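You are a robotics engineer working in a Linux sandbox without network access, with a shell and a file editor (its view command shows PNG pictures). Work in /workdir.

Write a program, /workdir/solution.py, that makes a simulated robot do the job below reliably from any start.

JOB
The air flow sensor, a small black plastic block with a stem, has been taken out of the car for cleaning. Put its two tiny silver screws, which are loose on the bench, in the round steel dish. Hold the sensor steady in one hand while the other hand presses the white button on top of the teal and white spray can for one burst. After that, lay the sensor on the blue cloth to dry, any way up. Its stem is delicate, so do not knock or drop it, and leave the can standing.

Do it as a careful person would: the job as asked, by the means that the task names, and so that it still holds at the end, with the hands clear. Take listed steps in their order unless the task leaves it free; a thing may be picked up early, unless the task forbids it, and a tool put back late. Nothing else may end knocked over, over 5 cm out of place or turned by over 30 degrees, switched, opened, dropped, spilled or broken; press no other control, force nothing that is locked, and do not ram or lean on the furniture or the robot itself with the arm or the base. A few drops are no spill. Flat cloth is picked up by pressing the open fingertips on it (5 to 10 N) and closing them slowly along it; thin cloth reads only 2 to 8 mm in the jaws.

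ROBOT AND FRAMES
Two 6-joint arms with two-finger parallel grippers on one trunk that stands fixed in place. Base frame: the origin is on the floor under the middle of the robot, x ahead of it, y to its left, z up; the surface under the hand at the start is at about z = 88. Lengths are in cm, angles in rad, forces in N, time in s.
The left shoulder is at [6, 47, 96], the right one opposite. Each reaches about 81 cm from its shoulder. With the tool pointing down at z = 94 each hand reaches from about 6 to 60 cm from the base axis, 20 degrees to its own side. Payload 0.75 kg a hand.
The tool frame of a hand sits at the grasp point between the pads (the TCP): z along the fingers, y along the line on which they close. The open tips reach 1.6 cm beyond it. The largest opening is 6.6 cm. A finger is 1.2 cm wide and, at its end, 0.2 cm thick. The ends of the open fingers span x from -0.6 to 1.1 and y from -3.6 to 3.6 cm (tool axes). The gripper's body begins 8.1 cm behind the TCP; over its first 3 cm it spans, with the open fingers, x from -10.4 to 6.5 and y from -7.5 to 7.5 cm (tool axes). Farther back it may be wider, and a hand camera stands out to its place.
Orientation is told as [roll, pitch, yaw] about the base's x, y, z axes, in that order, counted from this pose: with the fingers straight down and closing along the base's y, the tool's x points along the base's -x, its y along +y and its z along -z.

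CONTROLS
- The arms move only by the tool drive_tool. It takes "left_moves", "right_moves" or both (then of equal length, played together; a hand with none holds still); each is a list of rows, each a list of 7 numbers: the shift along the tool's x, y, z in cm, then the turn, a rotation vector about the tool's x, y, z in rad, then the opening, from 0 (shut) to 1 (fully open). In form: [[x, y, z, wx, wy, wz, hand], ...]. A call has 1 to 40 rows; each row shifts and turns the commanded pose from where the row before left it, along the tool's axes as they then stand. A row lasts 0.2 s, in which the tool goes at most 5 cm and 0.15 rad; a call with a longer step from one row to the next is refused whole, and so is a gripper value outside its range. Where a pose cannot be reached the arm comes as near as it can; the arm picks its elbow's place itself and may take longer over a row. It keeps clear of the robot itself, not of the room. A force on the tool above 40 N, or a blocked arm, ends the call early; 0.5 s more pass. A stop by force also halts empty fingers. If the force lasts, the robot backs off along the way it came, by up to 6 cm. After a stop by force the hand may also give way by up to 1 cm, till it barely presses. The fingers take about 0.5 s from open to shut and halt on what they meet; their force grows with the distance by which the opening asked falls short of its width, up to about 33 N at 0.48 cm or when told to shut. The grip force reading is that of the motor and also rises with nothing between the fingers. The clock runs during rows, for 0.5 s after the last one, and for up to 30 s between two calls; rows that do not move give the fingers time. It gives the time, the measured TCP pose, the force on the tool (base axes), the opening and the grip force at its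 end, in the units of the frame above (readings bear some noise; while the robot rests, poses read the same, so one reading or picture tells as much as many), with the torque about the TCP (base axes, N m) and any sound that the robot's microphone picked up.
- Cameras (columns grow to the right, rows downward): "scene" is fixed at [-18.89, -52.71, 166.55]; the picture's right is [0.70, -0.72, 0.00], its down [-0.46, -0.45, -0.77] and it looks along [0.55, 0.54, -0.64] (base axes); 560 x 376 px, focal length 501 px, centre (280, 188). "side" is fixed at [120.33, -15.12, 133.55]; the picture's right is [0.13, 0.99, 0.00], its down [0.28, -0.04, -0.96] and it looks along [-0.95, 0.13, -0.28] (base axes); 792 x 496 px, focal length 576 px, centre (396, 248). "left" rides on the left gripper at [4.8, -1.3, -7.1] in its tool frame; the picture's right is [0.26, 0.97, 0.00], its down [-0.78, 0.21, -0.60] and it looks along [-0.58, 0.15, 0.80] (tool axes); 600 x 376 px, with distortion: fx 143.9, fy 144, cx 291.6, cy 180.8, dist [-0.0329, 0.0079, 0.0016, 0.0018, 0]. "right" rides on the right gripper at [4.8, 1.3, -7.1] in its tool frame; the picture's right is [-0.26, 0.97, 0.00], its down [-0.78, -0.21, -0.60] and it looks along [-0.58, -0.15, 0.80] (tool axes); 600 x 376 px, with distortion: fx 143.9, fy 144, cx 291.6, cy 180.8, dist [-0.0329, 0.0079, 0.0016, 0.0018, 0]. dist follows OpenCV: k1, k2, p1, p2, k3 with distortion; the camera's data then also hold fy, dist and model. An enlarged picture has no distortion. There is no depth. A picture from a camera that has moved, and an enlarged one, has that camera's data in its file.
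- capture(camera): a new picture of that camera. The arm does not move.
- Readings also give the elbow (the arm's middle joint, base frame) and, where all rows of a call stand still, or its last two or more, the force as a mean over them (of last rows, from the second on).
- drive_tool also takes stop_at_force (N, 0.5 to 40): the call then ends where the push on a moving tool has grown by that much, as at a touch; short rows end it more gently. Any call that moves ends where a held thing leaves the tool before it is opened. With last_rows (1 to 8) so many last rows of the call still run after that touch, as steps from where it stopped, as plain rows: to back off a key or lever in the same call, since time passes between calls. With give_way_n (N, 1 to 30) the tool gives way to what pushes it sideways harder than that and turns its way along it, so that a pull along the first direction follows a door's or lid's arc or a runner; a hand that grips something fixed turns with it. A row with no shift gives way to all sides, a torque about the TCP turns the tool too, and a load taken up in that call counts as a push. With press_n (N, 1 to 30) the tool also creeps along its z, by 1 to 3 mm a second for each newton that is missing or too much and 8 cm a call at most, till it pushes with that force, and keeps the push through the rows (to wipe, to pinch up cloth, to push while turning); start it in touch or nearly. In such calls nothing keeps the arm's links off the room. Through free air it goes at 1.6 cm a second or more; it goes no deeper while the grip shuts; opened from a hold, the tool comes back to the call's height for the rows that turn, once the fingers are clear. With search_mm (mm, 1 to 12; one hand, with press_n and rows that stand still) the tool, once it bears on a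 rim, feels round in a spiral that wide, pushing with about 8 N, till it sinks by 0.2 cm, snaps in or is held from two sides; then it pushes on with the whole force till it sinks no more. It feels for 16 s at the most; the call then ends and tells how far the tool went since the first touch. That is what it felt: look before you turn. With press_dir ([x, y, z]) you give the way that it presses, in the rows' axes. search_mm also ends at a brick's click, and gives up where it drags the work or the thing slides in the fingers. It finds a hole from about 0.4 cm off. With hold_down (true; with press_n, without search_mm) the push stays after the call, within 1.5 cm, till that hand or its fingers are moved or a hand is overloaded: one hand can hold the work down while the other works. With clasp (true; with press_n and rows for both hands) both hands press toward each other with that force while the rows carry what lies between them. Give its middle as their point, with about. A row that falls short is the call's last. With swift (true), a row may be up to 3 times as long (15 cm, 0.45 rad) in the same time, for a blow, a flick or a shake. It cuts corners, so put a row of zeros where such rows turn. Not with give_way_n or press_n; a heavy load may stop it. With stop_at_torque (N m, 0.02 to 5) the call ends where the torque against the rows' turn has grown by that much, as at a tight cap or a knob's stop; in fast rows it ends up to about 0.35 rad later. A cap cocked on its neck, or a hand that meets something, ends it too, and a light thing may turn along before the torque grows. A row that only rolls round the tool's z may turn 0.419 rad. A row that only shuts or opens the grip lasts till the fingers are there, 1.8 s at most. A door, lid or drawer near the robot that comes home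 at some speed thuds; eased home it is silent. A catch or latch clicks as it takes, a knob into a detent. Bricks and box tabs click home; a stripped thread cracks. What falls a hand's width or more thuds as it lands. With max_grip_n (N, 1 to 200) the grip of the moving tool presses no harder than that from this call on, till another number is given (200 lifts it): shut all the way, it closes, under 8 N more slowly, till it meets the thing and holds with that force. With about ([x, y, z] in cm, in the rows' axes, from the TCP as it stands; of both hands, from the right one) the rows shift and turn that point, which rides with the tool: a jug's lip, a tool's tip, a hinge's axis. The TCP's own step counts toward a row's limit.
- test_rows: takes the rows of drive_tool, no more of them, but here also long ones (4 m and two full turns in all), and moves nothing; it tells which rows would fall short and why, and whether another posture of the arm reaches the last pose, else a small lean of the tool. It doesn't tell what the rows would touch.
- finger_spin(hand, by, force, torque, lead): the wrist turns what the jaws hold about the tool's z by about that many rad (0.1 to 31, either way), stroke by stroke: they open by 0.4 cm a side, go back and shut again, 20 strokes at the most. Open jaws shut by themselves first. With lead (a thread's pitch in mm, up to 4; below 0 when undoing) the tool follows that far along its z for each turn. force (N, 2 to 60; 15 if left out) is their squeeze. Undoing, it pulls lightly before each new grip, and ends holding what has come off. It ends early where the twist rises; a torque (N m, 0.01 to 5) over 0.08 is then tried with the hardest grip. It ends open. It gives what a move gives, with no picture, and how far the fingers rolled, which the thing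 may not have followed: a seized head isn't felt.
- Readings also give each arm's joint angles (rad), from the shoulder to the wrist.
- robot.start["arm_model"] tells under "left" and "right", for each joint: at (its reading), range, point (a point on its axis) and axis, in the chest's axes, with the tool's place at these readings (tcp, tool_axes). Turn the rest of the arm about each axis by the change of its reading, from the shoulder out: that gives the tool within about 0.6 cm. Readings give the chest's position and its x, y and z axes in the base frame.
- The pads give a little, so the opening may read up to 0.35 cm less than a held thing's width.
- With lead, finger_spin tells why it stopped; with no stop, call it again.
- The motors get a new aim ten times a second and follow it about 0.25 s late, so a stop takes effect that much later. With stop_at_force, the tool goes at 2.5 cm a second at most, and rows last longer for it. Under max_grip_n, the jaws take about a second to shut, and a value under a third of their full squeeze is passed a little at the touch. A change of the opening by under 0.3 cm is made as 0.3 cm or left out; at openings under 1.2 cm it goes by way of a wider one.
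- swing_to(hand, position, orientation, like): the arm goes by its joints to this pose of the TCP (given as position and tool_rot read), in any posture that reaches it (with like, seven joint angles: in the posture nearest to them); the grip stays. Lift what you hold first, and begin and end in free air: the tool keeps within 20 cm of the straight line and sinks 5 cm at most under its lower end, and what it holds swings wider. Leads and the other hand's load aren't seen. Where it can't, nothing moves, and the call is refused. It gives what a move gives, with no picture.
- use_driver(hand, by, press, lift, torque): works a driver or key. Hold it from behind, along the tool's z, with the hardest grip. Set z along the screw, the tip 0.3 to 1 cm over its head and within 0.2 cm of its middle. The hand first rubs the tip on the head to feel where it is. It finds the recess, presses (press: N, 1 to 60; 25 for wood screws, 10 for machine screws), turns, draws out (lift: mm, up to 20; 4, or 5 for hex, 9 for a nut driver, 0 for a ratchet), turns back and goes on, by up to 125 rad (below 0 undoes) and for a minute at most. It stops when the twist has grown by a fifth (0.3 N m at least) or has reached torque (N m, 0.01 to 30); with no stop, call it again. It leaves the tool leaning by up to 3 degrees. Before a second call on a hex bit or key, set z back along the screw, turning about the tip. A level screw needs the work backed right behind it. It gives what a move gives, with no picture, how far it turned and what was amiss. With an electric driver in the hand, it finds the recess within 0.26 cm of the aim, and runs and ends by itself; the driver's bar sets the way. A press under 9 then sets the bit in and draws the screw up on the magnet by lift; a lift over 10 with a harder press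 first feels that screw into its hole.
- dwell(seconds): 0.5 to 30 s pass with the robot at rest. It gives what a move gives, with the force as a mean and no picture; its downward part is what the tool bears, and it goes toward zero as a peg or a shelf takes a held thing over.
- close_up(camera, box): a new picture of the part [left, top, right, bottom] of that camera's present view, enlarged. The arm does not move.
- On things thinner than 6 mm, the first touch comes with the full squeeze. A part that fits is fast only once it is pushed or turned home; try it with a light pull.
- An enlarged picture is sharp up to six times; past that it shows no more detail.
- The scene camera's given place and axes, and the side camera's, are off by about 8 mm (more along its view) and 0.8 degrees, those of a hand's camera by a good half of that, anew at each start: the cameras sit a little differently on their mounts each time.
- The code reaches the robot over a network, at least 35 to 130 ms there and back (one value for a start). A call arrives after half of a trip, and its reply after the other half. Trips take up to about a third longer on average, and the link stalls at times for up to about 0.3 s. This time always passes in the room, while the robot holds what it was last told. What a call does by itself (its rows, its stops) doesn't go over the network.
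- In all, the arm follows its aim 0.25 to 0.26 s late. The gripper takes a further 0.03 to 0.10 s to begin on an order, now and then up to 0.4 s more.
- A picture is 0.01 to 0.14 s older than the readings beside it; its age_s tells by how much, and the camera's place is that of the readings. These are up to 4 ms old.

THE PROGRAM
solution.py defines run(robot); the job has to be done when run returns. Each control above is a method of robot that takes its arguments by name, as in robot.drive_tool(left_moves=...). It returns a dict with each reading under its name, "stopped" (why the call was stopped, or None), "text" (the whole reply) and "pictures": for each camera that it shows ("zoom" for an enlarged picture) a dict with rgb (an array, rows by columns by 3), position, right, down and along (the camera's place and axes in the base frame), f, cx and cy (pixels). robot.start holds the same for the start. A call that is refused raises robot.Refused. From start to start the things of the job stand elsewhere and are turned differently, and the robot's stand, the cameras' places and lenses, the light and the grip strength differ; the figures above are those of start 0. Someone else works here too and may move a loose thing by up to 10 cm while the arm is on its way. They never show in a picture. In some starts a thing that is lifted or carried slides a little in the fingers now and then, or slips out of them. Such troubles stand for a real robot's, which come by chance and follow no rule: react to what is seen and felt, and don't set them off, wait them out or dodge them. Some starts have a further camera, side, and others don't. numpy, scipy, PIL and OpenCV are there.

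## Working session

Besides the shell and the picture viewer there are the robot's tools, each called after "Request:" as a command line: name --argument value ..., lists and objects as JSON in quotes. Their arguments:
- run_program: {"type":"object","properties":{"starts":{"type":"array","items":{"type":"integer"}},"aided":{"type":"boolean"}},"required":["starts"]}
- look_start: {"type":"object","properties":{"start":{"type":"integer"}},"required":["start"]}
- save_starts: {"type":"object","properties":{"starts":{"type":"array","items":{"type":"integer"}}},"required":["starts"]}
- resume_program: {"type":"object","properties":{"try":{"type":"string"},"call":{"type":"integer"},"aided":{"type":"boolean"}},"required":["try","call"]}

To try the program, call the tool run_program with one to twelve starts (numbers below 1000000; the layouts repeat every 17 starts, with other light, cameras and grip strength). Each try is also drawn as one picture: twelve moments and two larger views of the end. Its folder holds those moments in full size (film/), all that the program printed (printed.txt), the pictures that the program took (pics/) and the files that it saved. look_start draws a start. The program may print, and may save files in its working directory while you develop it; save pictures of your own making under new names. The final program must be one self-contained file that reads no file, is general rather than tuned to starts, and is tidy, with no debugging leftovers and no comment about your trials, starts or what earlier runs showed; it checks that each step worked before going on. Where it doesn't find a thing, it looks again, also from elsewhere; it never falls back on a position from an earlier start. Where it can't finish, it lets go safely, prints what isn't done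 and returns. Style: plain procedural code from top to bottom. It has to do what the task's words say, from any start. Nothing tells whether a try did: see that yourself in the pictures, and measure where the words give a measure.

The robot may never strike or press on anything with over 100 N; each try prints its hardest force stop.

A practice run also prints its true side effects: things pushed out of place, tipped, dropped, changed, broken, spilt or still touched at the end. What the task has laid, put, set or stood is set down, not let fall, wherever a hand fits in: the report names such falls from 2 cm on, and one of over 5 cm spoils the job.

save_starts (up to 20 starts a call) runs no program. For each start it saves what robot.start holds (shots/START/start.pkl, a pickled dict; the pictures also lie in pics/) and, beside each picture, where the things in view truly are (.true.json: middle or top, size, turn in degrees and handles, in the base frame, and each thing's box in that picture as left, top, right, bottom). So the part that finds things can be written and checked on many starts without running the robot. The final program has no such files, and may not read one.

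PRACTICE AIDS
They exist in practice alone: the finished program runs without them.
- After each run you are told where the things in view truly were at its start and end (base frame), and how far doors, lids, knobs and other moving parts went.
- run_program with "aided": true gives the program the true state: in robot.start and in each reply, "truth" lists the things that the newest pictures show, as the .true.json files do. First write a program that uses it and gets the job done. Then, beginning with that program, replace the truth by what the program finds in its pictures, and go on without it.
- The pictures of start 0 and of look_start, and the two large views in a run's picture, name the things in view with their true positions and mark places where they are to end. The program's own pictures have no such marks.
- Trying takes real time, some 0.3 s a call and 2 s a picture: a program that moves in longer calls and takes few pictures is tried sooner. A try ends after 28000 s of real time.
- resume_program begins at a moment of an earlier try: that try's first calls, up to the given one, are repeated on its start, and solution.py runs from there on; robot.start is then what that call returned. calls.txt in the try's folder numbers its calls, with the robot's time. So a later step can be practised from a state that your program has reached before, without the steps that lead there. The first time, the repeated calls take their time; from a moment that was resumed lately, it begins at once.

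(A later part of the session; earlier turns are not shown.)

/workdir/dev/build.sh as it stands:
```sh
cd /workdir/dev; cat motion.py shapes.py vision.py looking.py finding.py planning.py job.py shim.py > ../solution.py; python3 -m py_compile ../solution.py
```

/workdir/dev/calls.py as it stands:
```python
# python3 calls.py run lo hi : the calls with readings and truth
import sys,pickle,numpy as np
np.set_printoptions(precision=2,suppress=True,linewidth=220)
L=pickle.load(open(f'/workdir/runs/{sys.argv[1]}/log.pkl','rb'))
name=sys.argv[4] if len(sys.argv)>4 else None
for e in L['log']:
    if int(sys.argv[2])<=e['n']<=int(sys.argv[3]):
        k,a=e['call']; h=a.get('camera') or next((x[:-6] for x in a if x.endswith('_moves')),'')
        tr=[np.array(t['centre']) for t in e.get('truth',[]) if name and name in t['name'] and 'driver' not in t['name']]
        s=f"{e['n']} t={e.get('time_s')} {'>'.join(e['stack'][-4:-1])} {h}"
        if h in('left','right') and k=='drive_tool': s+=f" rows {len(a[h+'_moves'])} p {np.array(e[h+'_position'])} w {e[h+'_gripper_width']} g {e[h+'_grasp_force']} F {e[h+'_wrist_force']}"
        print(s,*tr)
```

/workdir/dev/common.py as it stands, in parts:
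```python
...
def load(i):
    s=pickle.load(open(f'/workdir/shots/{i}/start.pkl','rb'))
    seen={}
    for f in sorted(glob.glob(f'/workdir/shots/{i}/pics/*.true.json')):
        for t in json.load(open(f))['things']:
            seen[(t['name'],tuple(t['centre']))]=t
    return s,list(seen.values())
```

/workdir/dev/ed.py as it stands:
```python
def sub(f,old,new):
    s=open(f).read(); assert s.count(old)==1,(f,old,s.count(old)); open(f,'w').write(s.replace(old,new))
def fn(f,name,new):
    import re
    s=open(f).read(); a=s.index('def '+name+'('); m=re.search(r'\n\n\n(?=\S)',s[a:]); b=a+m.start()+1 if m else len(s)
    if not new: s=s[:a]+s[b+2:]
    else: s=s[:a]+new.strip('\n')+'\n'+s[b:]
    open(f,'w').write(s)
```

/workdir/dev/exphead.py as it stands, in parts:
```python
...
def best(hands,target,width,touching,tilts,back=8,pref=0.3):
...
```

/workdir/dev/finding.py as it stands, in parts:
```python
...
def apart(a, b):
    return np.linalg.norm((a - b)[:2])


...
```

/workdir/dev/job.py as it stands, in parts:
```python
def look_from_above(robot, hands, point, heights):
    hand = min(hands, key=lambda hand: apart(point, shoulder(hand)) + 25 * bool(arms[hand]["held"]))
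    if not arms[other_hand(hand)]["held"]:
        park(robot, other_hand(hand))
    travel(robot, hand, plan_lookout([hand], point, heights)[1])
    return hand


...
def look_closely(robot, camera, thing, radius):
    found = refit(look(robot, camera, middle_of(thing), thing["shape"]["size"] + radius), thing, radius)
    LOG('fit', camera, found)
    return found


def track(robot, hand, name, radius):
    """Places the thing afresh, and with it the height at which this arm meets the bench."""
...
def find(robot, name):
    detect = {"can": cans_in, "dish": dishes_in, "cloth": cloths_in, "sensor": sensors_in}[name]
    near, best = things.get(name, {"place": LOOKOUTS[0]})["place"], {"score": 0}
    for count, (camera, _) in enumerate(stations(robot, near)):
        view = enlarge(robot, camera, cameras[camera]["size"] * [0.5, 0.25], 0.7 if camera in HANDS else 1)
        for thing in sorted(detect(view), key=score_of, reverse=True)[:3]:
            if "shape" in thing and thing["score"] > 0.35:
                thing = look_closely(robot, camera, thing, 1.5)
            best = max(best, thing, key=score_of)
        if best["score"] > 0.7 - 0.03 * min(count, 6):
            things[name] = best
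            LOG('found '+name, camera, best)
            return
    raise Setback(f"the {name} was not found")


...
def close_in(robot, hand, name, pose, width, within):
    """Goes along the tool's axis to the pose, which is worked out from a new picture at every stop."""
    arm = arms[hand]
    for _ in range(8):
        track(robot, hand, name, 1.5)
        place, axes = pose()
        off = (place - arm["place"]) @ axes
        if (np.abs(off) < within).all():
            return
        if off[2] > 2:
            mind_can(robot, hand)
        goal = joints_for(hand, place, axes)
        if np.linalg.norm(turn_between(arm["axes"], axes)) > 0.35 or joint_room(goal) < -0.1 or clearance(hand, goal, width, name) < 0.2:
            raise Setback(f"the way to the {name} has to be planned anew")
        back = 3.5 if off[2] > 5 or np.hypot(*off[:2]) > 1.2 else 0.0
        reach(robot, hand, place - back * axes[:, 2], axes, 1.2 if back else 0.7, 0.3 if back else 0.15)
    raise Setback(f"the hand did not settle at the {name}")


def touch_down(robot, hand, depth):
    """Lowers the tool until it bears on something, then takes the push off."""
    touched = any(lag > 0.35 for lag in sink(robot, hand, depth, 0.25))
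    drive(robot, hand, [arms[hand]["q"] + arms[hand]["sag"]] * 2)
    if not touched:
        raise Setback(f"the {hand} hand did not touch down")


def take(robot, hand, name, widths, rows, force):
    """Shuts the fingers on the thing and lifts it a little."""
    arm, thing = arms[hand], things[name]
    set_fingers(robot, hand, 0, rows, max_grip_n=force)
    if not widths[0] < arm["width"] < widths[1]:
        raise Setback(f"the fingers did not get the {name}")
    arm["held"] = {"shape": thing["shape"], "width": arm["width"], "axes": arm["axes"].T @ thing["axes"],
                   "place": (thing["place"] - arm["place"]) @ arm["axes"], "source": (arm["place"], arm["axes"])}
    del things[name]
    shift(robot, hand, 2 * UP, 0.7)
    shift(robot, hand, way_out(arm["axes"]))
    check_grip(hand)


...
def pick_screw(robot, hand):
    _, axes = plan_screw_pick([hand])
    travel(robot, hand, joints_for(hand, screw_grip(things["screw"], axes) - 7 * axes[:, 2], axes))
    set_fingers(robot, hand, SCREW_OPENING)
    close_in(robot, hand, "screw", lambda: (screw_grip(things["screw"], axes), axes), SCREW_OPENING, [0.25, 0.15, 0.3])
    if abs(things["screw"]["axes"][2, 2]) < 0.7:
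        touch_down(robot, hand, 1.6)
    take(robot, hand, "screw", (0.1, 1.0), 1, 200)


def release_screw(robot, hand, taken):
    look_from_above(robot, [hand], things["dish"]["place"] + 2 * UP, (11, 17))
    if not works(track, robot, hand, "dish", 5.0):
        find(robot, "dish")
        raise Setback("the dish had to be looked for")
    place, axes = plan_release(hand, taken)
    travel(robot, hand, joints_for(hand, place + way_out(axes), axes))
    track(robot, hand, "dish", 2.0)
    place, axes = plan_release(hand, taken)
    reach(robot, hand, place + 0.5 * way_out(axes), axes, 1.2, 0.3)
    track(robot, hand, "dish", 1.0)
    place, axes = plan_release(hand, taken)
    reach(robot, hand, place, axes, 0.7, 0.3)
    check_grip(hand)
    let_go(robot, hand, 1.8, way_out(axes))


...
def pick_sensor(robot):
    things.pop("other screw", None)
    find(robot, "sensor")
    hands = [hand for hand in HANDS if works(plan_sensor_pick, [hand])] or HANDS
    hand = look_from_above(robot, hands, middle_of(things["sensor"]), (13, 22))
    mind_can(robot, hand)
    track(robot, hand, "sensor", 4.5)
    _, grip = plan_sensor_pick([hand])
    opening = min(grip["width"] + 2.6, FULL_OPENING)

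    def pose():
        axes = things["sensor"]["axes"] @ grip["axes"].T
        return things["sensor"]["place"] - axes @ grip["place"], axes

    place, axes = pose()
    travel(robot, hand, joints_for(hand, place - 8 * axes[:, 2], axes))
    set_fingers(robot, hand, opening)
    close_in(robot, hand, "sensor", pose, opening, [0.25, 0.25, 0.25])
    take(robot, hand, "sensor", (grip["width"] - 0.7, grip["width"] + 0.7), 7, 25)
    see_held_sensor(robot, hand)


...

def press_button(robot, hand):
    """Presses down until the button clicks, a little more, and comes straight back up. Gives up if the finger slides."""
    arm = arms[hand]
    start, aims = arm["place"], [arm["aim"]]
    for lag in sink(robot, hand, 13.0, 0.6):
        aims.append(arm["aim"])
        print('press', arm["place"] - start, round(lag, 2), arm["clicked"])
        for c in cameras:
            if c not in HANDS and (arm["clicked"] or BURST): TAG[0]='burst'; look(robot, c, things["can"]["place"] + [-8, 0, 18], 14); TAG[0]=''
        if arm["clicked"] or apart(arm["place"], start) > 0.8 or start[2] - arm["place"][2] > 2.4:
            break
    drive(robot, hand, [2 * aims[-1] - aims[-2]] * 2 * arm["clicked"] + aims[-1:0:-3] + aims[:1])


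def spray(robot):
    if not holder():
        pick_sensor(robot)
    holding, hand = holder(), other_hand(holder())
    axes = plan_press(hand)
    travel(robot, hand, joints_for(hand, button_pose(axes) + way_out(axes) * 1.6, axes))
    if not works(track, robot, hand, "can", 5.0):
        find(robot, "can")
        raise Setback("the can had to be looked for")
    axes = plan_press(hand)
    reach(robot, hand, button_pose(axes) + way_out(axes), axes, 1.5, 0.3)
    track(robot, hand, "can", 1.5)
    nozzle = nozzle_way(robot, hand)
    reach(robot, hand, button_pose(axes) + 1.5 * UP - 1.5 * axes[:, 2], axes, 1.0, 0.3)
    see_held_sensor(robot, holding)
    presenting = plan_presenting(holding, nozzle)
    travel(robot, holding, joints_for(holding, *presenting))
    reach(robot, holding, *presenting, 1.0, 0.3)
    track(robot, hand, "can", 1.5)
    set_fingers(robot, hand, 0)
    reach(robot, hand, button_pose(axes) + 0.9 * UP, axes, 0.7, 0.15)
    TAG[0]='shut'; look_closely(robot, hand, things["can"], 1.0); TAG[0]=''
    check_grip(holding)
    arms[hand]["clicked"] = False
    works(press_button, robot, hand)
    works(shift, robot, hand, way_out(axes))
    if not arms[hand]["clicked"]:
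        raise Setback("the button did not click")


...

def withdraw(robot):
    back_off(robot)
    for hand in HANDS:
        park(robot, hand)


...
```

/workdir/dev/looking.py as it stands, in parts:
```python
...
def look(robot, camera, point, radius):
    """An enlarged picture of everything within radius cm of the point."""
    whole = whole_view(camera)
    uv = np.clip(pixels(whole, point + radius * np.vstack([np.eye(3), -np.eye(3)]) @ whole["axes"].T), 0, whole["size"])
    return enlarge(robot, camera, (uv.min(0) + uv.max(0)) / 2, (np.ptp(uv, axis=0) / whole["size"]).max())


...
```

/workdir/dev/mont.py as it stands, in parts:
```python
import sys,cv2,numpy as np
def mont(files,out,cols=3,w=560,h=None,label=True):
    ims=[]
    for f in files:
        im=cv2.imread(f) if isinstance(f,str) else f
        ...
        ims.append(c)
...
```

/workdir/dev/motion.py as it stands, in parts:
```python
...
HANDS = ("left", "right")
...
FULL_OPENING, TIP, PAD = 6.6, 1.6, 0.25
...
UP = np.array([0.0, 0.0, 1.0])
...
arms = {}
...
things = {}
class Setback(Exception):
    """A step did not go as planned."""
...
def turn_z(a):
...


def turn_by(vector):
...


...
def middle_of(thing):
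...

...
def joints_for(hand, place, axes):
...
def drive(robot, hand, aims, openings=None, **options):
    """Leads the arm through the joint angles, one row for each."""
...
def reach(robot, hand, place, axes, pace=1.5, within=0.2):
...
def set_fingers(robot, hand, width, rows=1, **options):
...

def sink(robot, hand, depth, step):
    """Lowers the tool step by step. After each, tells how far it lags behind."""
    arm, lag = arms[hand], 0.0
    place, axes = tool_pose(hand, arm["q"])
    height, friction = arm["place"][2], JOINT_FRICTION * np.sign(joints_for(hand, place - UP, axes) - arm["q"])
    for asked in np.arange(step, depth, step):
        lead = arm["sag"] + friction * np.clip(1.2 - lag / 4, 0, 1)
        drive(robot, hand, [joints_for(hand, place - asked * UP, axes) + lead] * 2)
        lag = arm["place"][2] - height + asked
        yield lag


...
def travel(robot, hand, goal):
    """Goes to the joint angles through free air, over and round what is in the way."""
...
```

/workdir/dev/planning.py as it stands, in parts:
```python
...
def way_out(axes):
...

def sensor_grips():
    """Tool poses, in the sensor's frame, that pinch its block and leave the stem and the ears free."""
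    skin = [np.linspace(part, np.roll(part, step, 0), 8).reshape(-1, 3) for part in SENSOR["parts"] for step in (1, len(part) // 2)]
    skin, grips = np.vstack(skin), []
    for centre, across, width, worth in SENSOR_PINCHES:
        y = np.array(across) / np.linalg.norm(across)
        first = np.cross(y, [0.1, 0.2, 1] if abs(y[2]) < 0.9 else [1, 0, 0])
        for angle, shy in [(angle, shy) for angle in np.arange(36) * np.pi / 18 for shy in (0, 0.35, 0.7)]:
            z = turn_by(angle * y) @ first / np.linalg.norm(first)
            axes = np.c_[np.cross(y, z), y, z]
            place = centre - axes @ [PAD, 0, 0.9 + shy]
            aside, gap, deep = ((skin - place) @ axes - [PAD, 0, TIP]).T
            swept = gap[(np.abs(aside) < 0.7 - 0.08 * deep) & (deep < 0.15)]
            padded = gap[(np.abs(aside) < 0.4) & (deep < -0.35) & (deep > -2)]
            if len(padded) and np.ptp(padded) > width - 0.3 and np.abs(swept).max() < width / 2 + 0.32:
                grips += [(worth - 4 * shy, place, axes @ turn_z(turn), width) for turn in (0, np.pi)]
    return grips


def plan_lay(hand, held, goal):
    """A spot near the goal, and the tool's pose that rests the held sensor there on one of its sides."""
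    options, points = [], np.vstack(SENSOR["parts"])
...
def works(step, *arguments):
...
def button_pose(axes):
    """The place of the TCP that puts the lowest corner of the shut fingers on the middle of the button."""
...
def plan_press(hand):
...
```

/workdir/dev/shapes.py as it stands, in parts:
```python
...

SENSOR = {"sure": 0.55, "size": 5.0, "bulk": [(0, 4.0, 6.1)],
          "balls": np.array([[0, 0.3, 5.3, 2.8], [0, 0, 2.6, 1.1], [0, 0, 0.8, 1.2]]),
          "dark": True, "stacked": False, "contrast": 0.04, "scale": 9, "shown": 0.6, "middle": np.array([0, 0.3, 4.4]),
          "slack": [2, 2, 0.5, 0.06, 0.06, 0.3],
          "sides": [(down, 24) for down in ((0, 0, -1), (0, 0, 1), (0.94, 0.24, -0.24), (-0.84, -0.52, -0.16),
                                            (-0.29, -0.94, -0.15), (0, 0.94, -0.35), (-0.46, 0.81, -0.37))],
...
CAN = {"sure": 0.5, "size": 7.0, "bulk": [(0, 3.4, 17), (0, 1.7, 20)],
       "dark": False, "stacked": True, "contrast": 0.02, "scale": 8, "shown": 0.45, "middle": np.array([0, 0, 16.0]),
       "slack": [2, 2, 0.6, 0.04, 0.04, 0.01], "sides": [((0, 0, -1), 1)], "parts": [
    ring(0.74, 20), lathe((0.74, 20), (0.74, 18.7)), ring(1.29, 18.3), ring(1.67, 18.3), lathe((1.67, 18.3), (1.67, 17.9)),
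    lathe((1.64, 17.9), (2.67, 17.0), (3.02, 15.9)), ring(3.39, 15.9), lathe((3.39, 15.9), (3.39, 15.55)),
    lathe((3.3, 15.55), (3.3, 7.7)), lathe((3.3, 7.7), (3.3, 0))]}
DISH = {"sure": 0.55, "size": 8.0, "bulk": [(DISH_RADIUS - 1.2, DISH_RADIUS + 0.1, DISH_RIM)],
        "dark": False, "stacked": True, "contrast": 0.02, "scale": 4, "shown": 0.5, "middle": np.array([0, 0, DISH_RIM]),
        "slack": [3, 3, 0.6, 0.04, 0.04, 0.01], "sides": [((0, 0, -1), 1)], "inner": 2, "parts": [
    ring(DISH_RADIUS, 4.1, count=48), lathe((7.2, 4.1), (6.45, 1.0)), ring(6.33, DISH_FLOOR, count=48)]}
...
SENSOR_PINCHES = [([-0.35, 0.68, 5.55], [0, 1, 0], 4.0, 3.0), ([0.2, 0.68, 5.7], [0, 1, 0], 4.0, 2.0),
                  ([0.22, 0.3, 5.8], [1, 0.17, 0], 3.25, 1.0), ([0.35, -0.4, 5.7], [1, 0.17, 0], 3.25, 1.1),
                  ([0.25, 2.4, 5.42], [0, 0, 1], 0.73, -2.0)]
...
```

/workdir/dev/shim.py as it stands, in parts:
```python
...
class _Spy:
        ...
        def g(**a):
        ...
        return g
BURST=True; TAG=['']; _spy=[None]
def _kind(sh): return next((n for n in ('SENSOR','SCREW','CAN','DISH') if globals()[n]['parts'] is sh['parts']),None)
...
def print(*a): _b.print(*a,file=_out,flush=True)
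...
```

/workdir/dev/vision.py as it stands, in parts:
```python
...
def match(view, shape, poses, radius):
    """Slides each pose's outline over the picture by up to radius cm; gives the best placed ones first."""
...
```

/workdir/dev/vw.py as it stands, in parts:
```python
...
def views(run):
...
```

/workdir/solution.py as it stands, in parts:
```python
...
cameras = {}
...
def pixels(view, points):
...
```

```bash
cd /workdir/dev && python3 calls.py 013_start0 103 118 "air flow"; python3 - <<'E'
import pickle
L=pickle.load(open('/workdir/runs/013_start0/log.pkl','rb'))
for e in L['log']:
    if 102<=e['n']<=118: print(e['n'],[(t['yaw'],t['tilt']) for t in e.get('truth',[]) if 'air flow' in t['name']],end='; ')
for e in L['log']:
    if 184<=e['n']<=206 and e['call'][0]=='drive_tool': print(e['n'],e['time_s'],[(t['now']) for t in e.get('truth',[]) if 'button' in t['name']],e['left_wrist_force'])
E
python3 vw.py 4 460 013_start0 104 107 109 113 120 124 148 162 194 195 197 198 200 201 203 204
```

```text
103 t=169.1 look_from_above>travel>follow right rows 9 p [ 26.1  -35.27 106.05] w 6.59 g 0.1 F [3.3, -0.4, 7.7] [ 31.7 -29.6  91. ]
104 t=None track>look_closely>look right [ 31.7 -29.6  91. ]
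105 t=174.4 pick_sensor>travel>follow right rows 21 p [ 37.1  -32.34 100.19] w 6.59 g 0.0 F [0.8, -0.3, -0.8] [ 31.7 -29.6  91. ]
106 t=175.6 spray>pick_sensor>set_fingers right rows 3 p [ 37.11 -32.34 100.2 ] w 6.59 g 0.0 F [0.8, 0.5, 0.5] [ 31.7 -29.6  91. ]
107 t=None track>look_closely>look right [ 31.7 -29.6  91. ]
108 t=177.9 close_in>reach>follow right rows 8 p [ 34.27 -30.46  96.33] w 6.59 g 0.1 F [2.3, -0.1, 1.5] [ 31.7 -29.6  91. ]
109 t=None track>look_closely>look right [ 31.7 -29.6  91. ]
110 t=None mind_can>look_closely>look right [ 31.7 -29.6  91. ]
111 t=182.7 close_in>reach>follow right rows 9 p [ 32.51 -28.88  93.36] w 6.59 g 0.1 F [-6.8, -0.6, -4.6] [ 31.7 -29.6  91. ]
112 t=184.1 close_in>reach>follow right rows 4 p [ 32.67 -29.04  93.5 ] w 6.59 g 0.0 F [0.7, 0.2, -0.1] [ 31.7 -29.6  91. ]
113 t=None track>look_closely>look right [ 31.7 -29.6  91. ]
114 t=188.3 pick_sensor>take>set_fingers right rows 9 p [ 32.7  -29.07  93.51] w 0.0 g 16.4 F [1.0, -0.2, -1.2] [ 32.2 -31.7  89.5]
115 t=190.5 back_off>works>set_fingers right rows 7 p [ 32.72 -29.07  93.52] w 1.99 g 0.0 F [0.9, -0.1, -0.5] [ 32.2 -31.7  89.5]
116 t=193.1 works>shift>follow right rows 9 p [ 34.83 -31.31 100.55] w 1.99 g 0.1 F [-0.4, 0.4, -3.3] [ 32.2 -31.7  89.5]
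117 t=194.7 back_off>works>set_fingers right rows 3 p [ 34.83 -31.31 100.59] w 6.55 g 0.0 F [-4.0, 0.2, -4.1] [ 32.2 -31.7  89.5]
118 t=200.5 park>travel>follow right rows 26 p [ 29.78 -46.81 115.96] w 6.55 g 0.2 F [-2.1, -0.2, -2.6] [ 32.2 -31.7  89.5]
102 [(-43.0, 0)]; 103 [(-43.0, 0)]; 104 [(-43.0, 0)]; 105 [(-43.0, 0)]; 106 [(-43.0, 0)]; 107 [(-43.0, 0)]; 108 [(-43.0, 0)]; 109 [(-43.0, 0)]; 110 [(-43.0, 0)]; 111 [(-43.0, 0)]; 112 [(-43.0, 0)]; 113 [(-43.0, 0)]; 114 [(-119.0, 68)]; 115 [(-119.0, 68)]; 116 [(-119.0, 68)]; 117 [(-119.0, 68)]; 118 [(-119.0, 68)]; 184 361.6 [-0.0] [11.3, -21.5, 7.8]
187 362.8 [-0.0] [10.2, -22.3, 8.7]
190 364.0 [-0.0] [12.5, -19.9, 10.0]
193 365.1 [0.03] [10.3, -17.2, 10.2]
196 366.3 [0.1] [9.0, -16.7, 12.5]
199 367.5 [0.17] [9.6, -16.4, 15.3]
202 368.7 [0.24] [-0.5, 2.0, 6.9]
205 370.6 [-0.0] [-11.0, 21.0, -8.5]
206 372.8 [-0.0] [4.6, -10.1, 5.0]
```

View /workdir/dev/m.png

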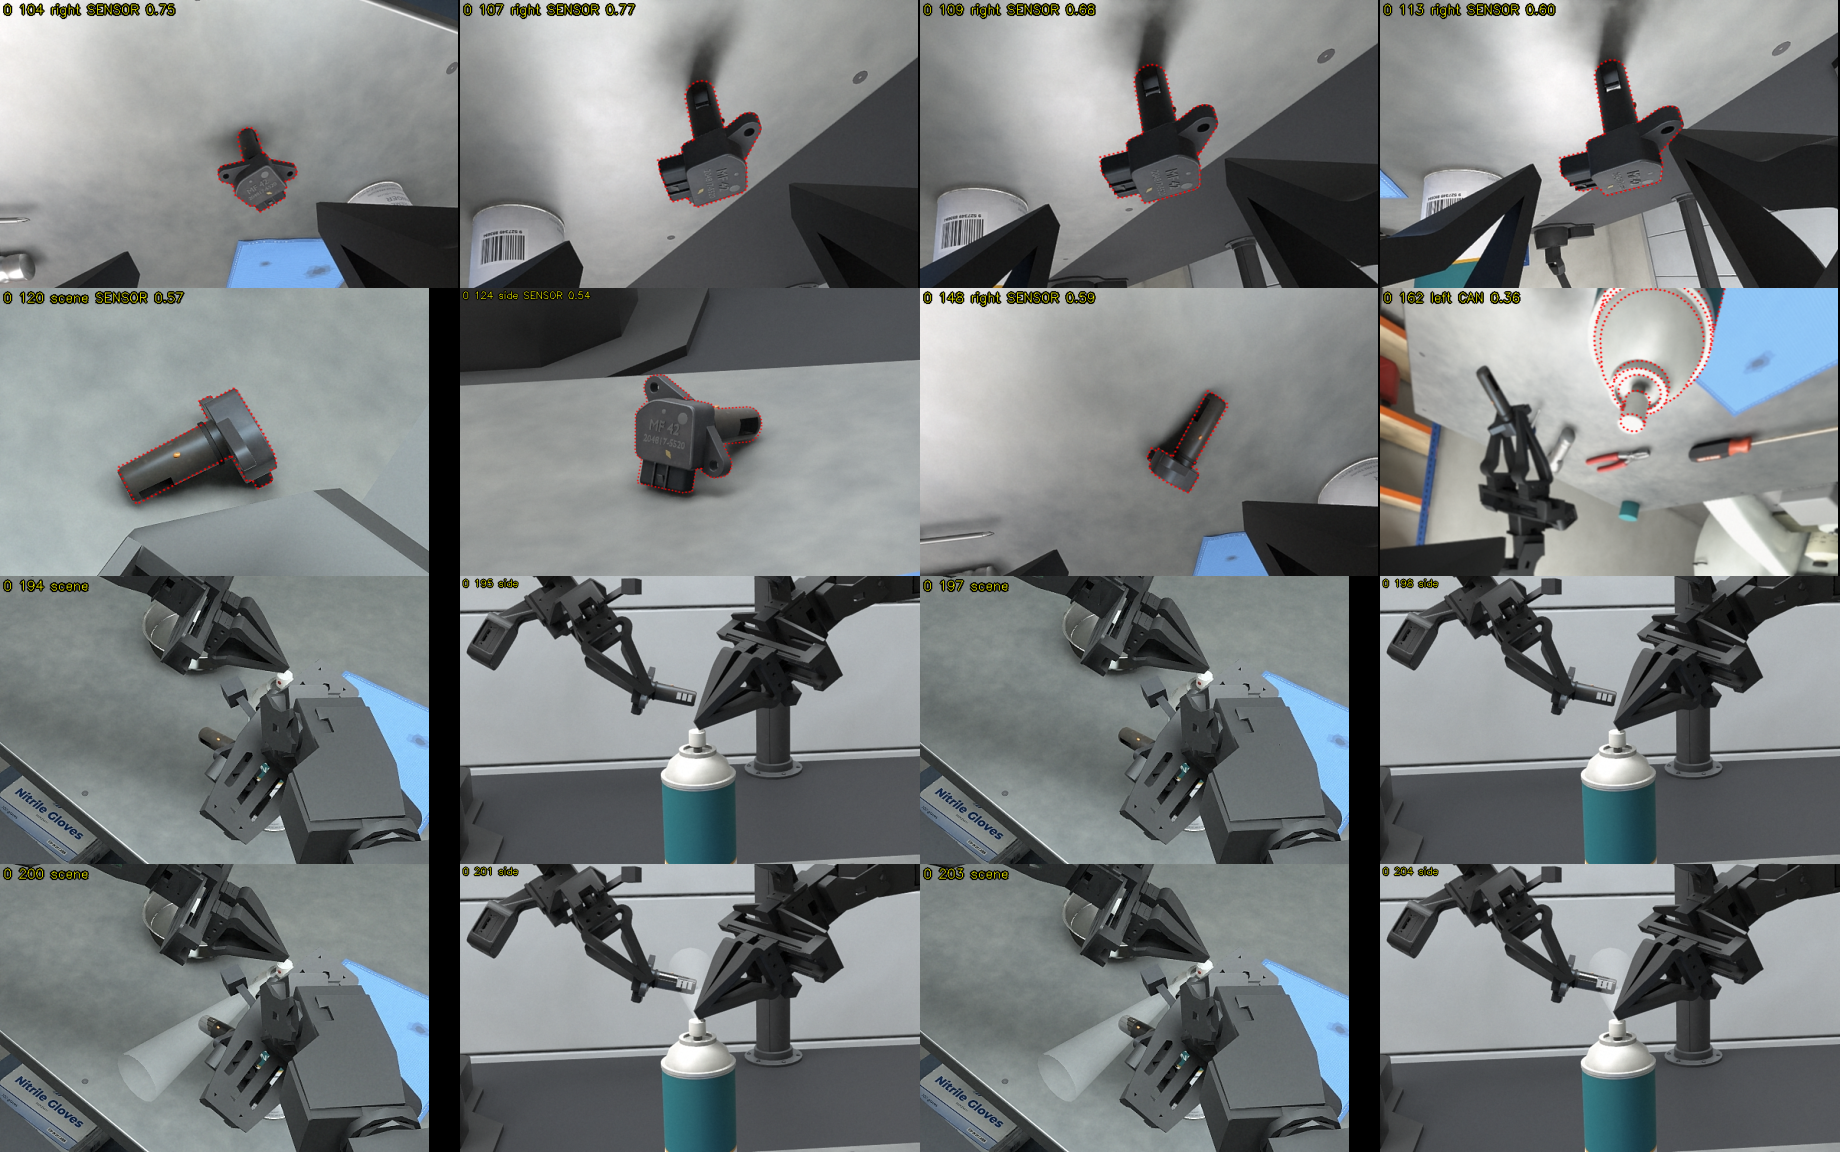

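```bash
cd /workdir/dev && sed -n '110,116p' ../runs/013_start0/calls.txt | cut -c1-200; cat > exp6.py <<'E'
import numpy as np, pickle
def run(robot):
    out=[]
    def snap():
        for cam,box in (('side',[270,245,402,328]),('scene',[215,235,355,329]),('right',[220,90,420,215])):
            out.append(robot.close_up(camera=cam,box=box)['pictures']['zoom'])
    snap()
    for o in np.linspace(1,0,8)[1:5]:
        r=robot.drive_tool(right_moves=[[0,0,0,0,0,0,float(o)]],max_grip_n=25)
        print(r['right_gripper_width'],[(t['centre'],t['tilt']) for t in r['truth'] if 'air flow' in t['name']])
        snap()
    pickle.dump(out,open('pics.pkl','wb'))
E
python3 - <<'E'
exec(open('vw.py').read().split("if __name__")[0])
L,V=views('013_start0')
for c in ('side','scene'): print(c,pixels(cameras[c],np.array([31.7,-29.6,92.5])+([0.6,.4,0] if c=='side' else [-.2,-2.2,0])))
v=V[113]; A=v['arms']['right']; t=[f for f in L['fits'] if f[0]==113][0][3]
print('sensor in tool',(t['place']-A['place'])@A['axes'],'\n',A['axes'].T@t['axes']); print('TCP in sensor',(A['place']-t['place'])@t['axes'])
E
cp exp6.py ../solution.py
```

```text
110 178.9 s close_up
111 182.7 s drive_tool
112 184.1 s drive_tool
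113 184.2 s close_up
114 188.3 s drive_tool
115 190.5 s drive_tool
116 193.1 s drive_tool
side [237.93 344.52]
scene [397.02 330.22]
sensor in tool [2.86 0.76 5.65] 
 [[ 0.81 -0.   -0.59]
 [-0.   -1.    0.  ]
 [-0.59  0.   -0.81]]
TCP in sensor [1.   0.76 6.25]
```

```bash
cd /workdir/dev && sed -i 's/\[270,245,402,328\]/[172,303,304,386]/; s/\[215,235,355,329\]/[350,299,444,362]/' exp6.py && cp exp6.py ../solution.py
```

```text
(no output)
```

Request:
resume_program --try "013_start0" --call 112 --aided true

```text
start 0: the program ran to its end; ended at 189 s after 19 calls; force stops 0; side effects: none; picture: runs/014_start0/film.png
truly, at the start (base frame, cm): cross-head screw middle [26.1, -5.8, 88.9], turned -79.0 degrees; steel parts dish middle [52.2, 12.6, 90.1], turned 128.0 degrees; cross-head screw middle [37.7, 1.0, 88.9], turned -1.0 degrees; air flow sensor middle [31.7, -29.6, 91.0], turned -43.0 degrees; spray button middle [37.0, -13.0, 107.3], slid to -0.0 (shut 0.0, open 0.3); shop cloth middle [53.0, -16.0, 88.1], its own corners [[42.1, -7.2, 88.1], [44.3, -26.9, 88.1], [64.0, -24.9, 88.3], [61.9, -5.0, 88.1]], 100% lying open; cross-head screwdriver middle [42.9, -56.8, 89.3], turned -82.0 degrees; torch middle [50.7, -58.0, 90.2], turned -78.0 degrees; sensor cleaner can middle [37.0, -13.0, 97.1], turned -90.0 degrees; data key middle [58.1, 30.0, 90.7], slid to -0.0 (shut 0.0, open 0.2); read key middle [61.1, 31.7, 90.7], slid to -0.0 (shut 0.0, open 0.2); pliers middle [62.5, -50.0, 88.8], turned 80.0 degrees; erase key middle [61.1, 28.3, 90.7], slid to -0.0 (shut 0.0, open 0.2); fault code reader middle [62.3, 30.0, 89.1], turned -90.0 degrees
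truly, at the end (base frame, cm): steel parts dish middle [52.2, 12.6, 90.1], turned 128.0 degrees; cross-head screw middle [52.8, 13.4, 89.7], turned 5.0 degrees; air flow sensor middle [34.9, -31.3, 89.6], turned -43.0 degrees; spray button middle [37.0, -13.0, 107.3], slid to -0.0 (shut 0.0, open 0.3); shop cloth middle [53.0, -16.0, 88.1], its own corners [[42.1, -7.2, 88.1], [44.3, -26.9, 88.1], [64.0, -24.9, 88.3], [61.9, -5.0, 88.1]], 100% lying open; sensor cleaner can middle [37.0, -13.0, 97.1], turned -90.0 degrees; cross-head screwdriver middle [42.9, -56.8, 89.3], turned -82.0 degrees; torch middle [50.7, -58.0, 90.2], turned -78.0 degrees; cross-head screwdriver middle [70.6, -22.3, 89.3], turned -104.0 degrees; pliers middle [62.5, -50.0, 88.8], turned 80.0 degrees; data key middle [58.1, 30.0, 90.7], slid to -0.0 (shut 0.0, open 0.2); read key middle [61.1, 31.7, 90.7], slid to -0.0 (shut 0.0, open 0.2); erase key middle [61.1, 28.3, 90.7], slid to -0.0 (shut 0.0, open 0.2)
truly, parts that move: spray button slides from 0 (shut) to 3 (open) mm: -0 at the start, -0 to -0 on the way, -0 at the end; data key slides from 0 (shut) to 2 (open) mm: -0 at the start, -0 to -0 on the way, -0 at the end; read key slides from 0 (shut) to 2 (open) mm: -0 at the start, -0 to -0 on the way, -0 at the end; erase key slides from 0 (shut) to 2 (open) mm: -0 at the start, -0 to -0 on the way, -0 at the end
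5.63 [([32.5, -29.2, 91.0], 16)]
4.7 [([35.0, -31.2, 89.6], 67)]
3.74 [([34.9, -31.3, 89.6], 67)]
2.88 [([34.9, -31.3, 89.6], 67)]
```

```bash
cd /workdir/dev && python3 - <<'E'
import pickle,numpy as np
from mont import mont
P=pickle.load(open('/workdir/runs/014_start0/pics.pkl','rb'))
mont([np.ascontiguousarray(p['rgb'][:,:,::-1]) for p in P[:9]],'m.png',3,620)
E
```

```text
(no output)
```

View /workdir/dev/m.png

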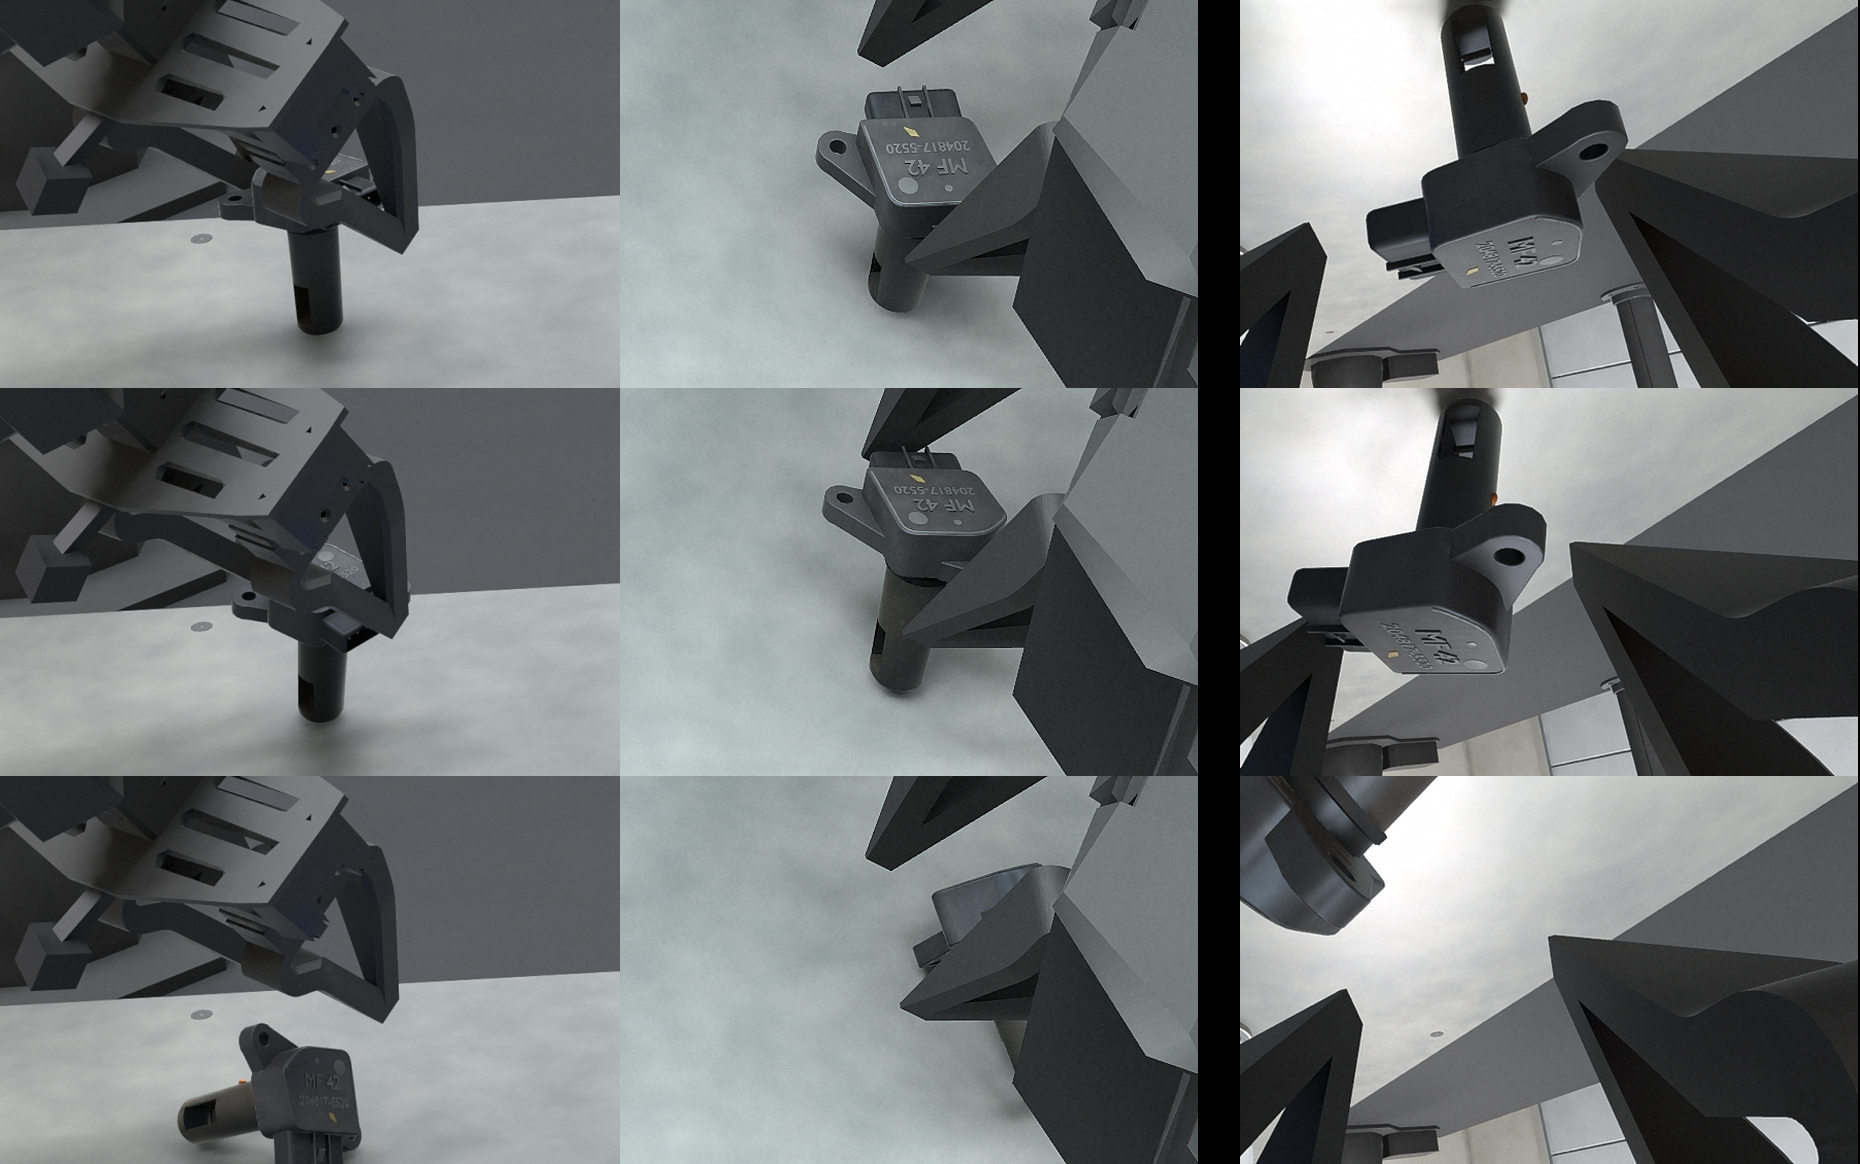

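```bash
cd /workdir/dev && python3 - <<'E'
from ed import *
fn('planning.py','sensor_grips','''
def sensor_grips():
    """Tool poses, in the sensor's frame, that pinch its block and leave the stem and the ears free."""
    skin = [np.linspace(part, np.roll(part, step, 0), 8) for part in SENSOR["parts"] for step in (1, len(part) // 2)]
    skin, grips = np.vstack([lines.reshape(-1, 3) for lines in skin]), []
    for centre, across, width, worth in SENSOR_PINCHES:
        y = np.array(across) / np.linalg.norm(across)
        first = np.cross(y, [0.1, 0.2, 1] if abs(y[2]) < 0.9 else [1, 0, 0])
        for angle, shy in [(angle, shy) for angle in np.arange(36) * np.pi / 18 for shy in (0, 0.35, 0.7)]:
            z = turn_by(angle * y) @ first / np.linalg.norm(first)
            axes = np.c_[np.cross(y, z), y, z]
            tip = centre + (0.7 - shy) * z
            aside, gap, deep = ((skin - tip) @ axes).T
            padded = gap[(np.abs(aside) < 0.4) & (deep < -0.35) & (deep > -2)]
            jutting = np.abs(gap) > width / 2 + 0.32
            margin = np.maximum(np.abs(aside) - 0.5 + 0.08 * deep, deep)[jutting].min(initial=0.7)
            if len(padded) and np.ptp(padded) > width - 0.3 and margin > 0.2:
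                grips += [(worth - 4 * shy + 5 * margin, tip - turned @ [PAD, 0, TIP], turned, width)
                          for turned in (axes, axes @ turn_z(np.pi))]
    return grips
''')
J='job.py'
sub(J,'''    close_in(robot, hand, "sensor", pose, opening, [0.25, 0.25, 0.25])
    take(robot, hand, "sensor", (grip["width"] - 0.7, grip["width"] + 0.7), 7, 25)
''','''    close_in(robot, hand, "sensor", pose, opening, [0.2, 0.2, 0.25])
    take(robot, hand, "sensor", (grip["width"] - 0.7, grip["width"] + 0.7), 25)
''')
sub(J,'(0.1, 1.0), 1, 200)','(0.1, 1.0), 200)')
sub(J,'widths, rows, force):','widths, force):')
sub(J,'''"""Shuts the fingers on the thing and lifts it a little."""''','''"""Shuts the fingers in one go, which leaves the thing no time to topple, and lifts it a little."""''')
sub(J,'set_fingers(robot, hand, 0, rows, max_grip_n=force)','set_fingers(robot, hand, 0, max_grip_n=force)')
sub('shapes.py','SENSOR = {"sure": 0.55','SENSOR = {"sure": 0.47')
sub(J,'''        if best["score"] > 0.7 - 0.03 * min(count, 6):''','''        if best["score"] > best.get("shape", DISH)["sure"] + max(0.14 - 0.04 * count, 0):''')
fn(J,'mind_can','''
def inspect(robot, hands, name):
    """Places the can or the dish with a hand's camera. If it has gone, it is looked for again."""
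    for _ in range(2):
        hand = look_from_above(robot, hands, middle_of(things[name]), (11, 17))
        if works(track, robot, hand, name, 5.0):
            return
        find(robot, name)
    raise Setback(f"the {name} does not show from near by")


def mind_can(robot, hand):
    """Places the can afresh if the hand works next to it."""
    if apart(things["can"]["place"], arms[hand]["place"]) < 16:
        can = {**things["can"], "shape": {**CAN, "middle": 7 * UP, "size": 9.0}}
        found = look_closely(robot, hand, can, 3.0)
        if found["score"] > CAN["sure"]:
            things["can"] = {**found, "shape": CAN}
''')
sub(J,'''    look_from_above(robot, [hand], things["dish"]["place"] + 2 * UP, (11, 17))
    if not works(track, robot, hand, "dish", 5.0):
        find(robot, "dish")
        raise Setback("the dish had to be looked for")
''','''    inspect(robot, [hand], "dish")
''')
sub(J,'''    axes = plan_press(hand)
    travel(robot, hand, joints_for(hand, button_pose(axes) + way_out(axes) * 1.6, axes))
    if not works(track, robot, hand, "can", 5.0):
        find(robot, "can")
        raise Setback("the can had to be looked for")
    axes = plan_press(hand)
    reach(robot, hand, button_pose(axes) + way_out(axes), axes, 1.5, 0.3)
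    track(robot, hand, "can", 1.5)
''','''    inspect(robot, [hand], "can")
    axes = plan_press(hand)
    travel(robot, hand, joints_for(hand, button_pose(axes) + way_out(axes), axes))
    track(robot, hand, "can", 2.0)
''')
fn(J,'press_button','''
def press_button(robot, hand):
    """Presses down until the button clicks and comes straight back up. Gives up if the finger slides."""
    arm = arms[hand]
    start, aims = arm["place"], [arm["aim"]]
    for lag in sink(robot, hand, np.r_[0.5:2.0:0.5, 2.0:14.0:1.0]):
        aims.append(arm["aim"])
        print('press', arm["place"] - start, round(lag, 2), arm["clicked"])
        for c in cameras:
            if c not in HANDS and arm["clicked"]: TAG[0]='burst'; look(robot, c, things["can"]["place"] + [-8, 0, 18], 14); TAG[0]=''
        if arm["clicked"] or apart(arm["place"], start) > 0.8 or start[2] - arm["place"][2] > 2.4:
            break
    drive(robot, hand, aims[::-2] + aims[:1])
''')
sub('motion.py','def sink(robot, hand, depth, step):','def sink(robot, hand, depths):')
sub('motion.py','for asked in np.arange(step, depth, step):','for asked in depths:')
sub(J,'sink(robot, hand, depth, 0.25)','sink(robot, hand, np.arange(0.25, depth, 0.25))')
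sub(J,'''                break


def withdraw''','''                break
    inspect(robot, HANDS, "can")


def withdraw''')
sub('shim.py',"BURST=True; ","")
E
cat t18.py | head -20; cat > t26.py <<'E'
exec(open('vw.py').read().split("if __name__")[0])
G=sensor_grips()[::2]
for w,p,a,wd in sorted(G,key=lambda g:-g[0])[:40]: print(round(w,1),wd,'tip',p+a@[PAD,0,TIP],'z',a[:,2])
print(len(G))
E
python3 t26.py
```

```text
exec(open('t17.py').read().split("if __name__")[0])
# feasibility of every rest pose of the sensor after it has been moved
rng=np.random.default_rng(0); import collections
sensor_grips=lambda:G
res=collections.defaultdict(list)
for n in range(140):
    i=n%17; setup(i); s=things['sensor']; a=rng.uniform(0,6.3); p=s['place']+rng.uniform(3,10)*np.array([np.cos(a),np.sin(a),0])
    if np.linalg.norm((p-things['can']['place'])[:2])<9 or p[0]<25: continue
    k=n%7; pl,ax=poses_at(SENSOR,p)[k*24+rng.integers(24)]; things['sensor']=dict(shape=SENSOR,place=pl,axes=ax)
    try:
        h,held=plan_sensor_pick(HANDS); a=ax@held['axes'].T; res[k].append(f"{h[0]}{held['width']:.0f}/{np.degrees(np.arccos(-a[2,2])):.0f}")
    except Setback as e: res[k].append(f'FAIL{p[:2].round()}L{i}')
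for k in range(7): print(k,' '.join(res[k]))
6.5 4.0 tip [0.35 0.68 5.48] z [ 1.   0.  -0.1]
6.5 4.0 tip [0.32 0.68 5.36] z [ 0.96  0.   -0.27]
6.5 4.0 tip [0.28 0.68 5.25] z [ 0.9   0.   -0.43]
6.5 4.0 tip [0.22 0.68 5.14] z [ 0.81  0.   -0.58]
6.5 4.0 tip [0.14 0.68 5.05] z [ 0.7   0.   -0.72]
6.5 4.0 tip [0.04 0.68 4.97] z [ 0.56  0.   -0.83]
6.5 4.0 tip [-0.06  0.68  4.91] z [ 0.41  0.   -0.91]
6.5 4.0 tip [-0.18  0.68  4.87] z [ 0.25  0.   -0.97]
6.5 4.0 tip [-0.3   0.68  4.85] z [ 0.07  0.   -1.  ]
6.5 4.0 tip [-0.42  0.68  4.85] z [-0.1  0.  -1. ]
6.5 4.0 tip [-0.54  0.68  4.88] z [-0.27  0.   -0.96]
6.5 4.0 tip [-0.65  0.68  4.92] z [-0.43  0.   -0.9 ]
6.5 4.0 tip [-0.76  0.68  4.98] z [-0.58  0.   -0.81]
6.5 4.0 tip [-0.85  0.68  5.06] z [-0.72  0.   -0.7 ]
6.5 4.0 tip [-0.52  0.68  6.23] z [-0.25  0.    0.97]
6.5 4.0 tip [-0.4   0.68  6.25] z [-0.07  0.    1.  ]
6.5 4.0 tip [-0.28  0.68  6.25] z [0.1 0.  1. ]
6.5 4.0 tip [-0.16  0.68  6.22] z [0.27 0.   0.96]
6.5 4.0 tip [-0.05  0.68  6.18] z [0.43 0.   0.9 ]
6.5 4.0 tip [0.06 0.68 6.12] z [0.58 0.   0.81]
6.5 4.0 tip [0.15 0.68 6.04] z [0.72 0.   0.7 ]
6.5 4.0 tip [0.23 0.68 5.94] z [0.83 0.   0.56]
6.5 4.0 tip [0.29 0.68 5.84] z [0.91 0.   0.41]
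6.5 4.0 tip [0.33 0.68 5.72] z [0.97 0.   0.25]
6.5 4.0 tip [0.35 0.68 5.6 ] z [1.   0.   0.07]
5.9 4.0 tip [-0.93  0.68  5.16] z [-0.83  0.   -0.56]
5.6 4.0 tip [-0.64  0.68  6.19] z [-0.41  0.    0.91]
5.5 4.0 tip [0.01 0.68 5.03] z [-0.27  0.   -0.96]
5.5 4.0 tip [0.5  0.68 6.33] z [0.43 0.   0.9 ]
5.5 4.0 tip [-0.1   0.68  5.07] z [-0.43  0.   -0.9 ]
5.4 4.0 tip [0.61 0.68 6.27] z [0.58 0.   0.81]
5.4 4.0 tip [0.39 0.68 6.37] z [0.27 0.   0.96]
5.4 4.0 tip [0.13 0.68 5.  ] z [-0.1  0.  -1. ]
5.2 4.0 tip [-0.21  0.68  5.13] z [-0.58  0.   -0.81]
5.2 4.0 tip [0.7  0.68 6.19] z [0.72 0.   0.7 ]
5.1 4.0 tip [0.27 0.68 6.4 ] z [0.1 0.  1. ]
5.1 4.0 tip [-0.    0.68  5.52] z [ 1.   0.  -0.1]
5.1 4.0 tip [-0.01  0.68  5.46] z [ 0.96  0.   -0.27]
5.1 4.0 tip [-0.03  0.68  5.4 ] z [ 0.9   0.   -0.43]
5.1 4.0 tip [-0.07  0.68  5.35] z [ 0.81  0.   -0.58]
316
```

```bash
cd /workdir/dev && sed -i 's/np.hypot(\*off\[:2\]) > 1.2/np.hypot(*off[:2]) > 0.8/' job.py && timeout 550 python3 t18.py; sh build.sh
cat > rep.py <<'E'
# python3 rep.py NNN : a short account of each run of that batch
import sys,glob,re,pickle,numpy as np
for d in sorted(glob.glob(f'/workdir/runs/{sys.argv[1]}_start*'),key=lambda d:int(d.split('start')[1])):
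    T=open(d+'/dbg.txt').read().split('\n'); out=[]; low={}
    for l in T:
        m=re.match(r'\[(\d+)\] (fit|held|guess|found \w+) (\w*) (\w*) ([\d.-]+) at',l)
        if m:
            if m[2]=='guess': out.append('g'+m[1])
            continue
        if l.startswith('press'): lastp=l; continue
        if 'click' in l and 'heard' in l: out.append('CLICK'+re.match(r'\s*(\[\d+\])',l)[1]); continue
        if l.startswith('mount'): out.append('m'+l.split()[2]); continue
        if l.startswith('blue'): out.append('b%s/%.2f'%(l.split()[1],float(l.split()[2]))); continue
        if l.startswith('nozzle'): out.append(l[:l.index(']')+1]); continue
        if l.startswith('Setback'):
            n=[re.match(r'\s*\[(\d+)\]',x) for x in T[:T.index(l)+1] if re.match(r'\s*\[(\d+)\]',x)]; T[T.index(l)]=''
            l=f"\n   !!{n[-1][1] if n else ''} {l[9:]}"
        if l: out.append(l)
    P=[l for l in T if l.startswith('press')]
    print(d.split('/')[-1],' | '.join(out),'|',P[-1] if P else '')
E
```

```text
632 [(3.0, np.int64(0)), (2.0, np.int64(0)), (1.0, np.int64(0)), (1.1, np.int64(0)), (-2.0, np.int64(0))]
0 r4/34 r4/24 r4/24 r3/40 r4/34 r4/34 r4/34 r4/34 r3/20 r4/34 r4/34 r4/34 r4/24 r4/34 r3/40 r4/36 r4/24 r4/34 r4/24 r4/34
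1 r4/6 r4/14 r4/6 r4/14 r4/24 r4/36 r4/6 r4/24 r4/26 r4/6 r4/6 FAIL[36. -9.]L10 r4/26 r4/6 r4/26 r4/4 r4/14 r4/4 r4/4 r4/6
2 r4/32 r4/32 r4/34 r4/34 r4/32 r4/16 l4/41 r4/34 r4/32 r4/32 r4/34 FAIL[ 67. -38.]L11 r4/34 r4/34 r4/23 r4/18 r4/23 r4/23 r4/23 r4/32
3 r4/38 r4/38 r1/33 r1/33 r1/30 r1/33 r1/30 r1/33 r1/30 r4/34 r4/38 r4/38 r4/34 r1/33 r4/38 r4/38 r4/34
4 r1/19 r1/28 r1/19 r3/28 r3/33 r1/24 r3/33 r1/24 r3/33 r3/33 r3/28 r1/19 r3/33 r1/19 r3/28 r3/33 r3/33 r3/33 r1/19
5 r3/31 r3/22 r3/31 r3/32 r3/22 r3/32 r3/21 r3/60 l3/31 r3/32 r3/32 r3/31 r3/32 r3/31 r3/32 r3/31 r3/22 r3/31 r3/21 r3/32
6 r3/22 FAIL[ 53. -35.]L13 r3/25 FAIL[ 34. -10.]L10 r3/29 r3/25 r3/29 r3/25 r3/29 r3/25 r3/25 r3/29 r3/25 r3/33 r3/29 r3/29 r3/22 r3/25 r3/37
```

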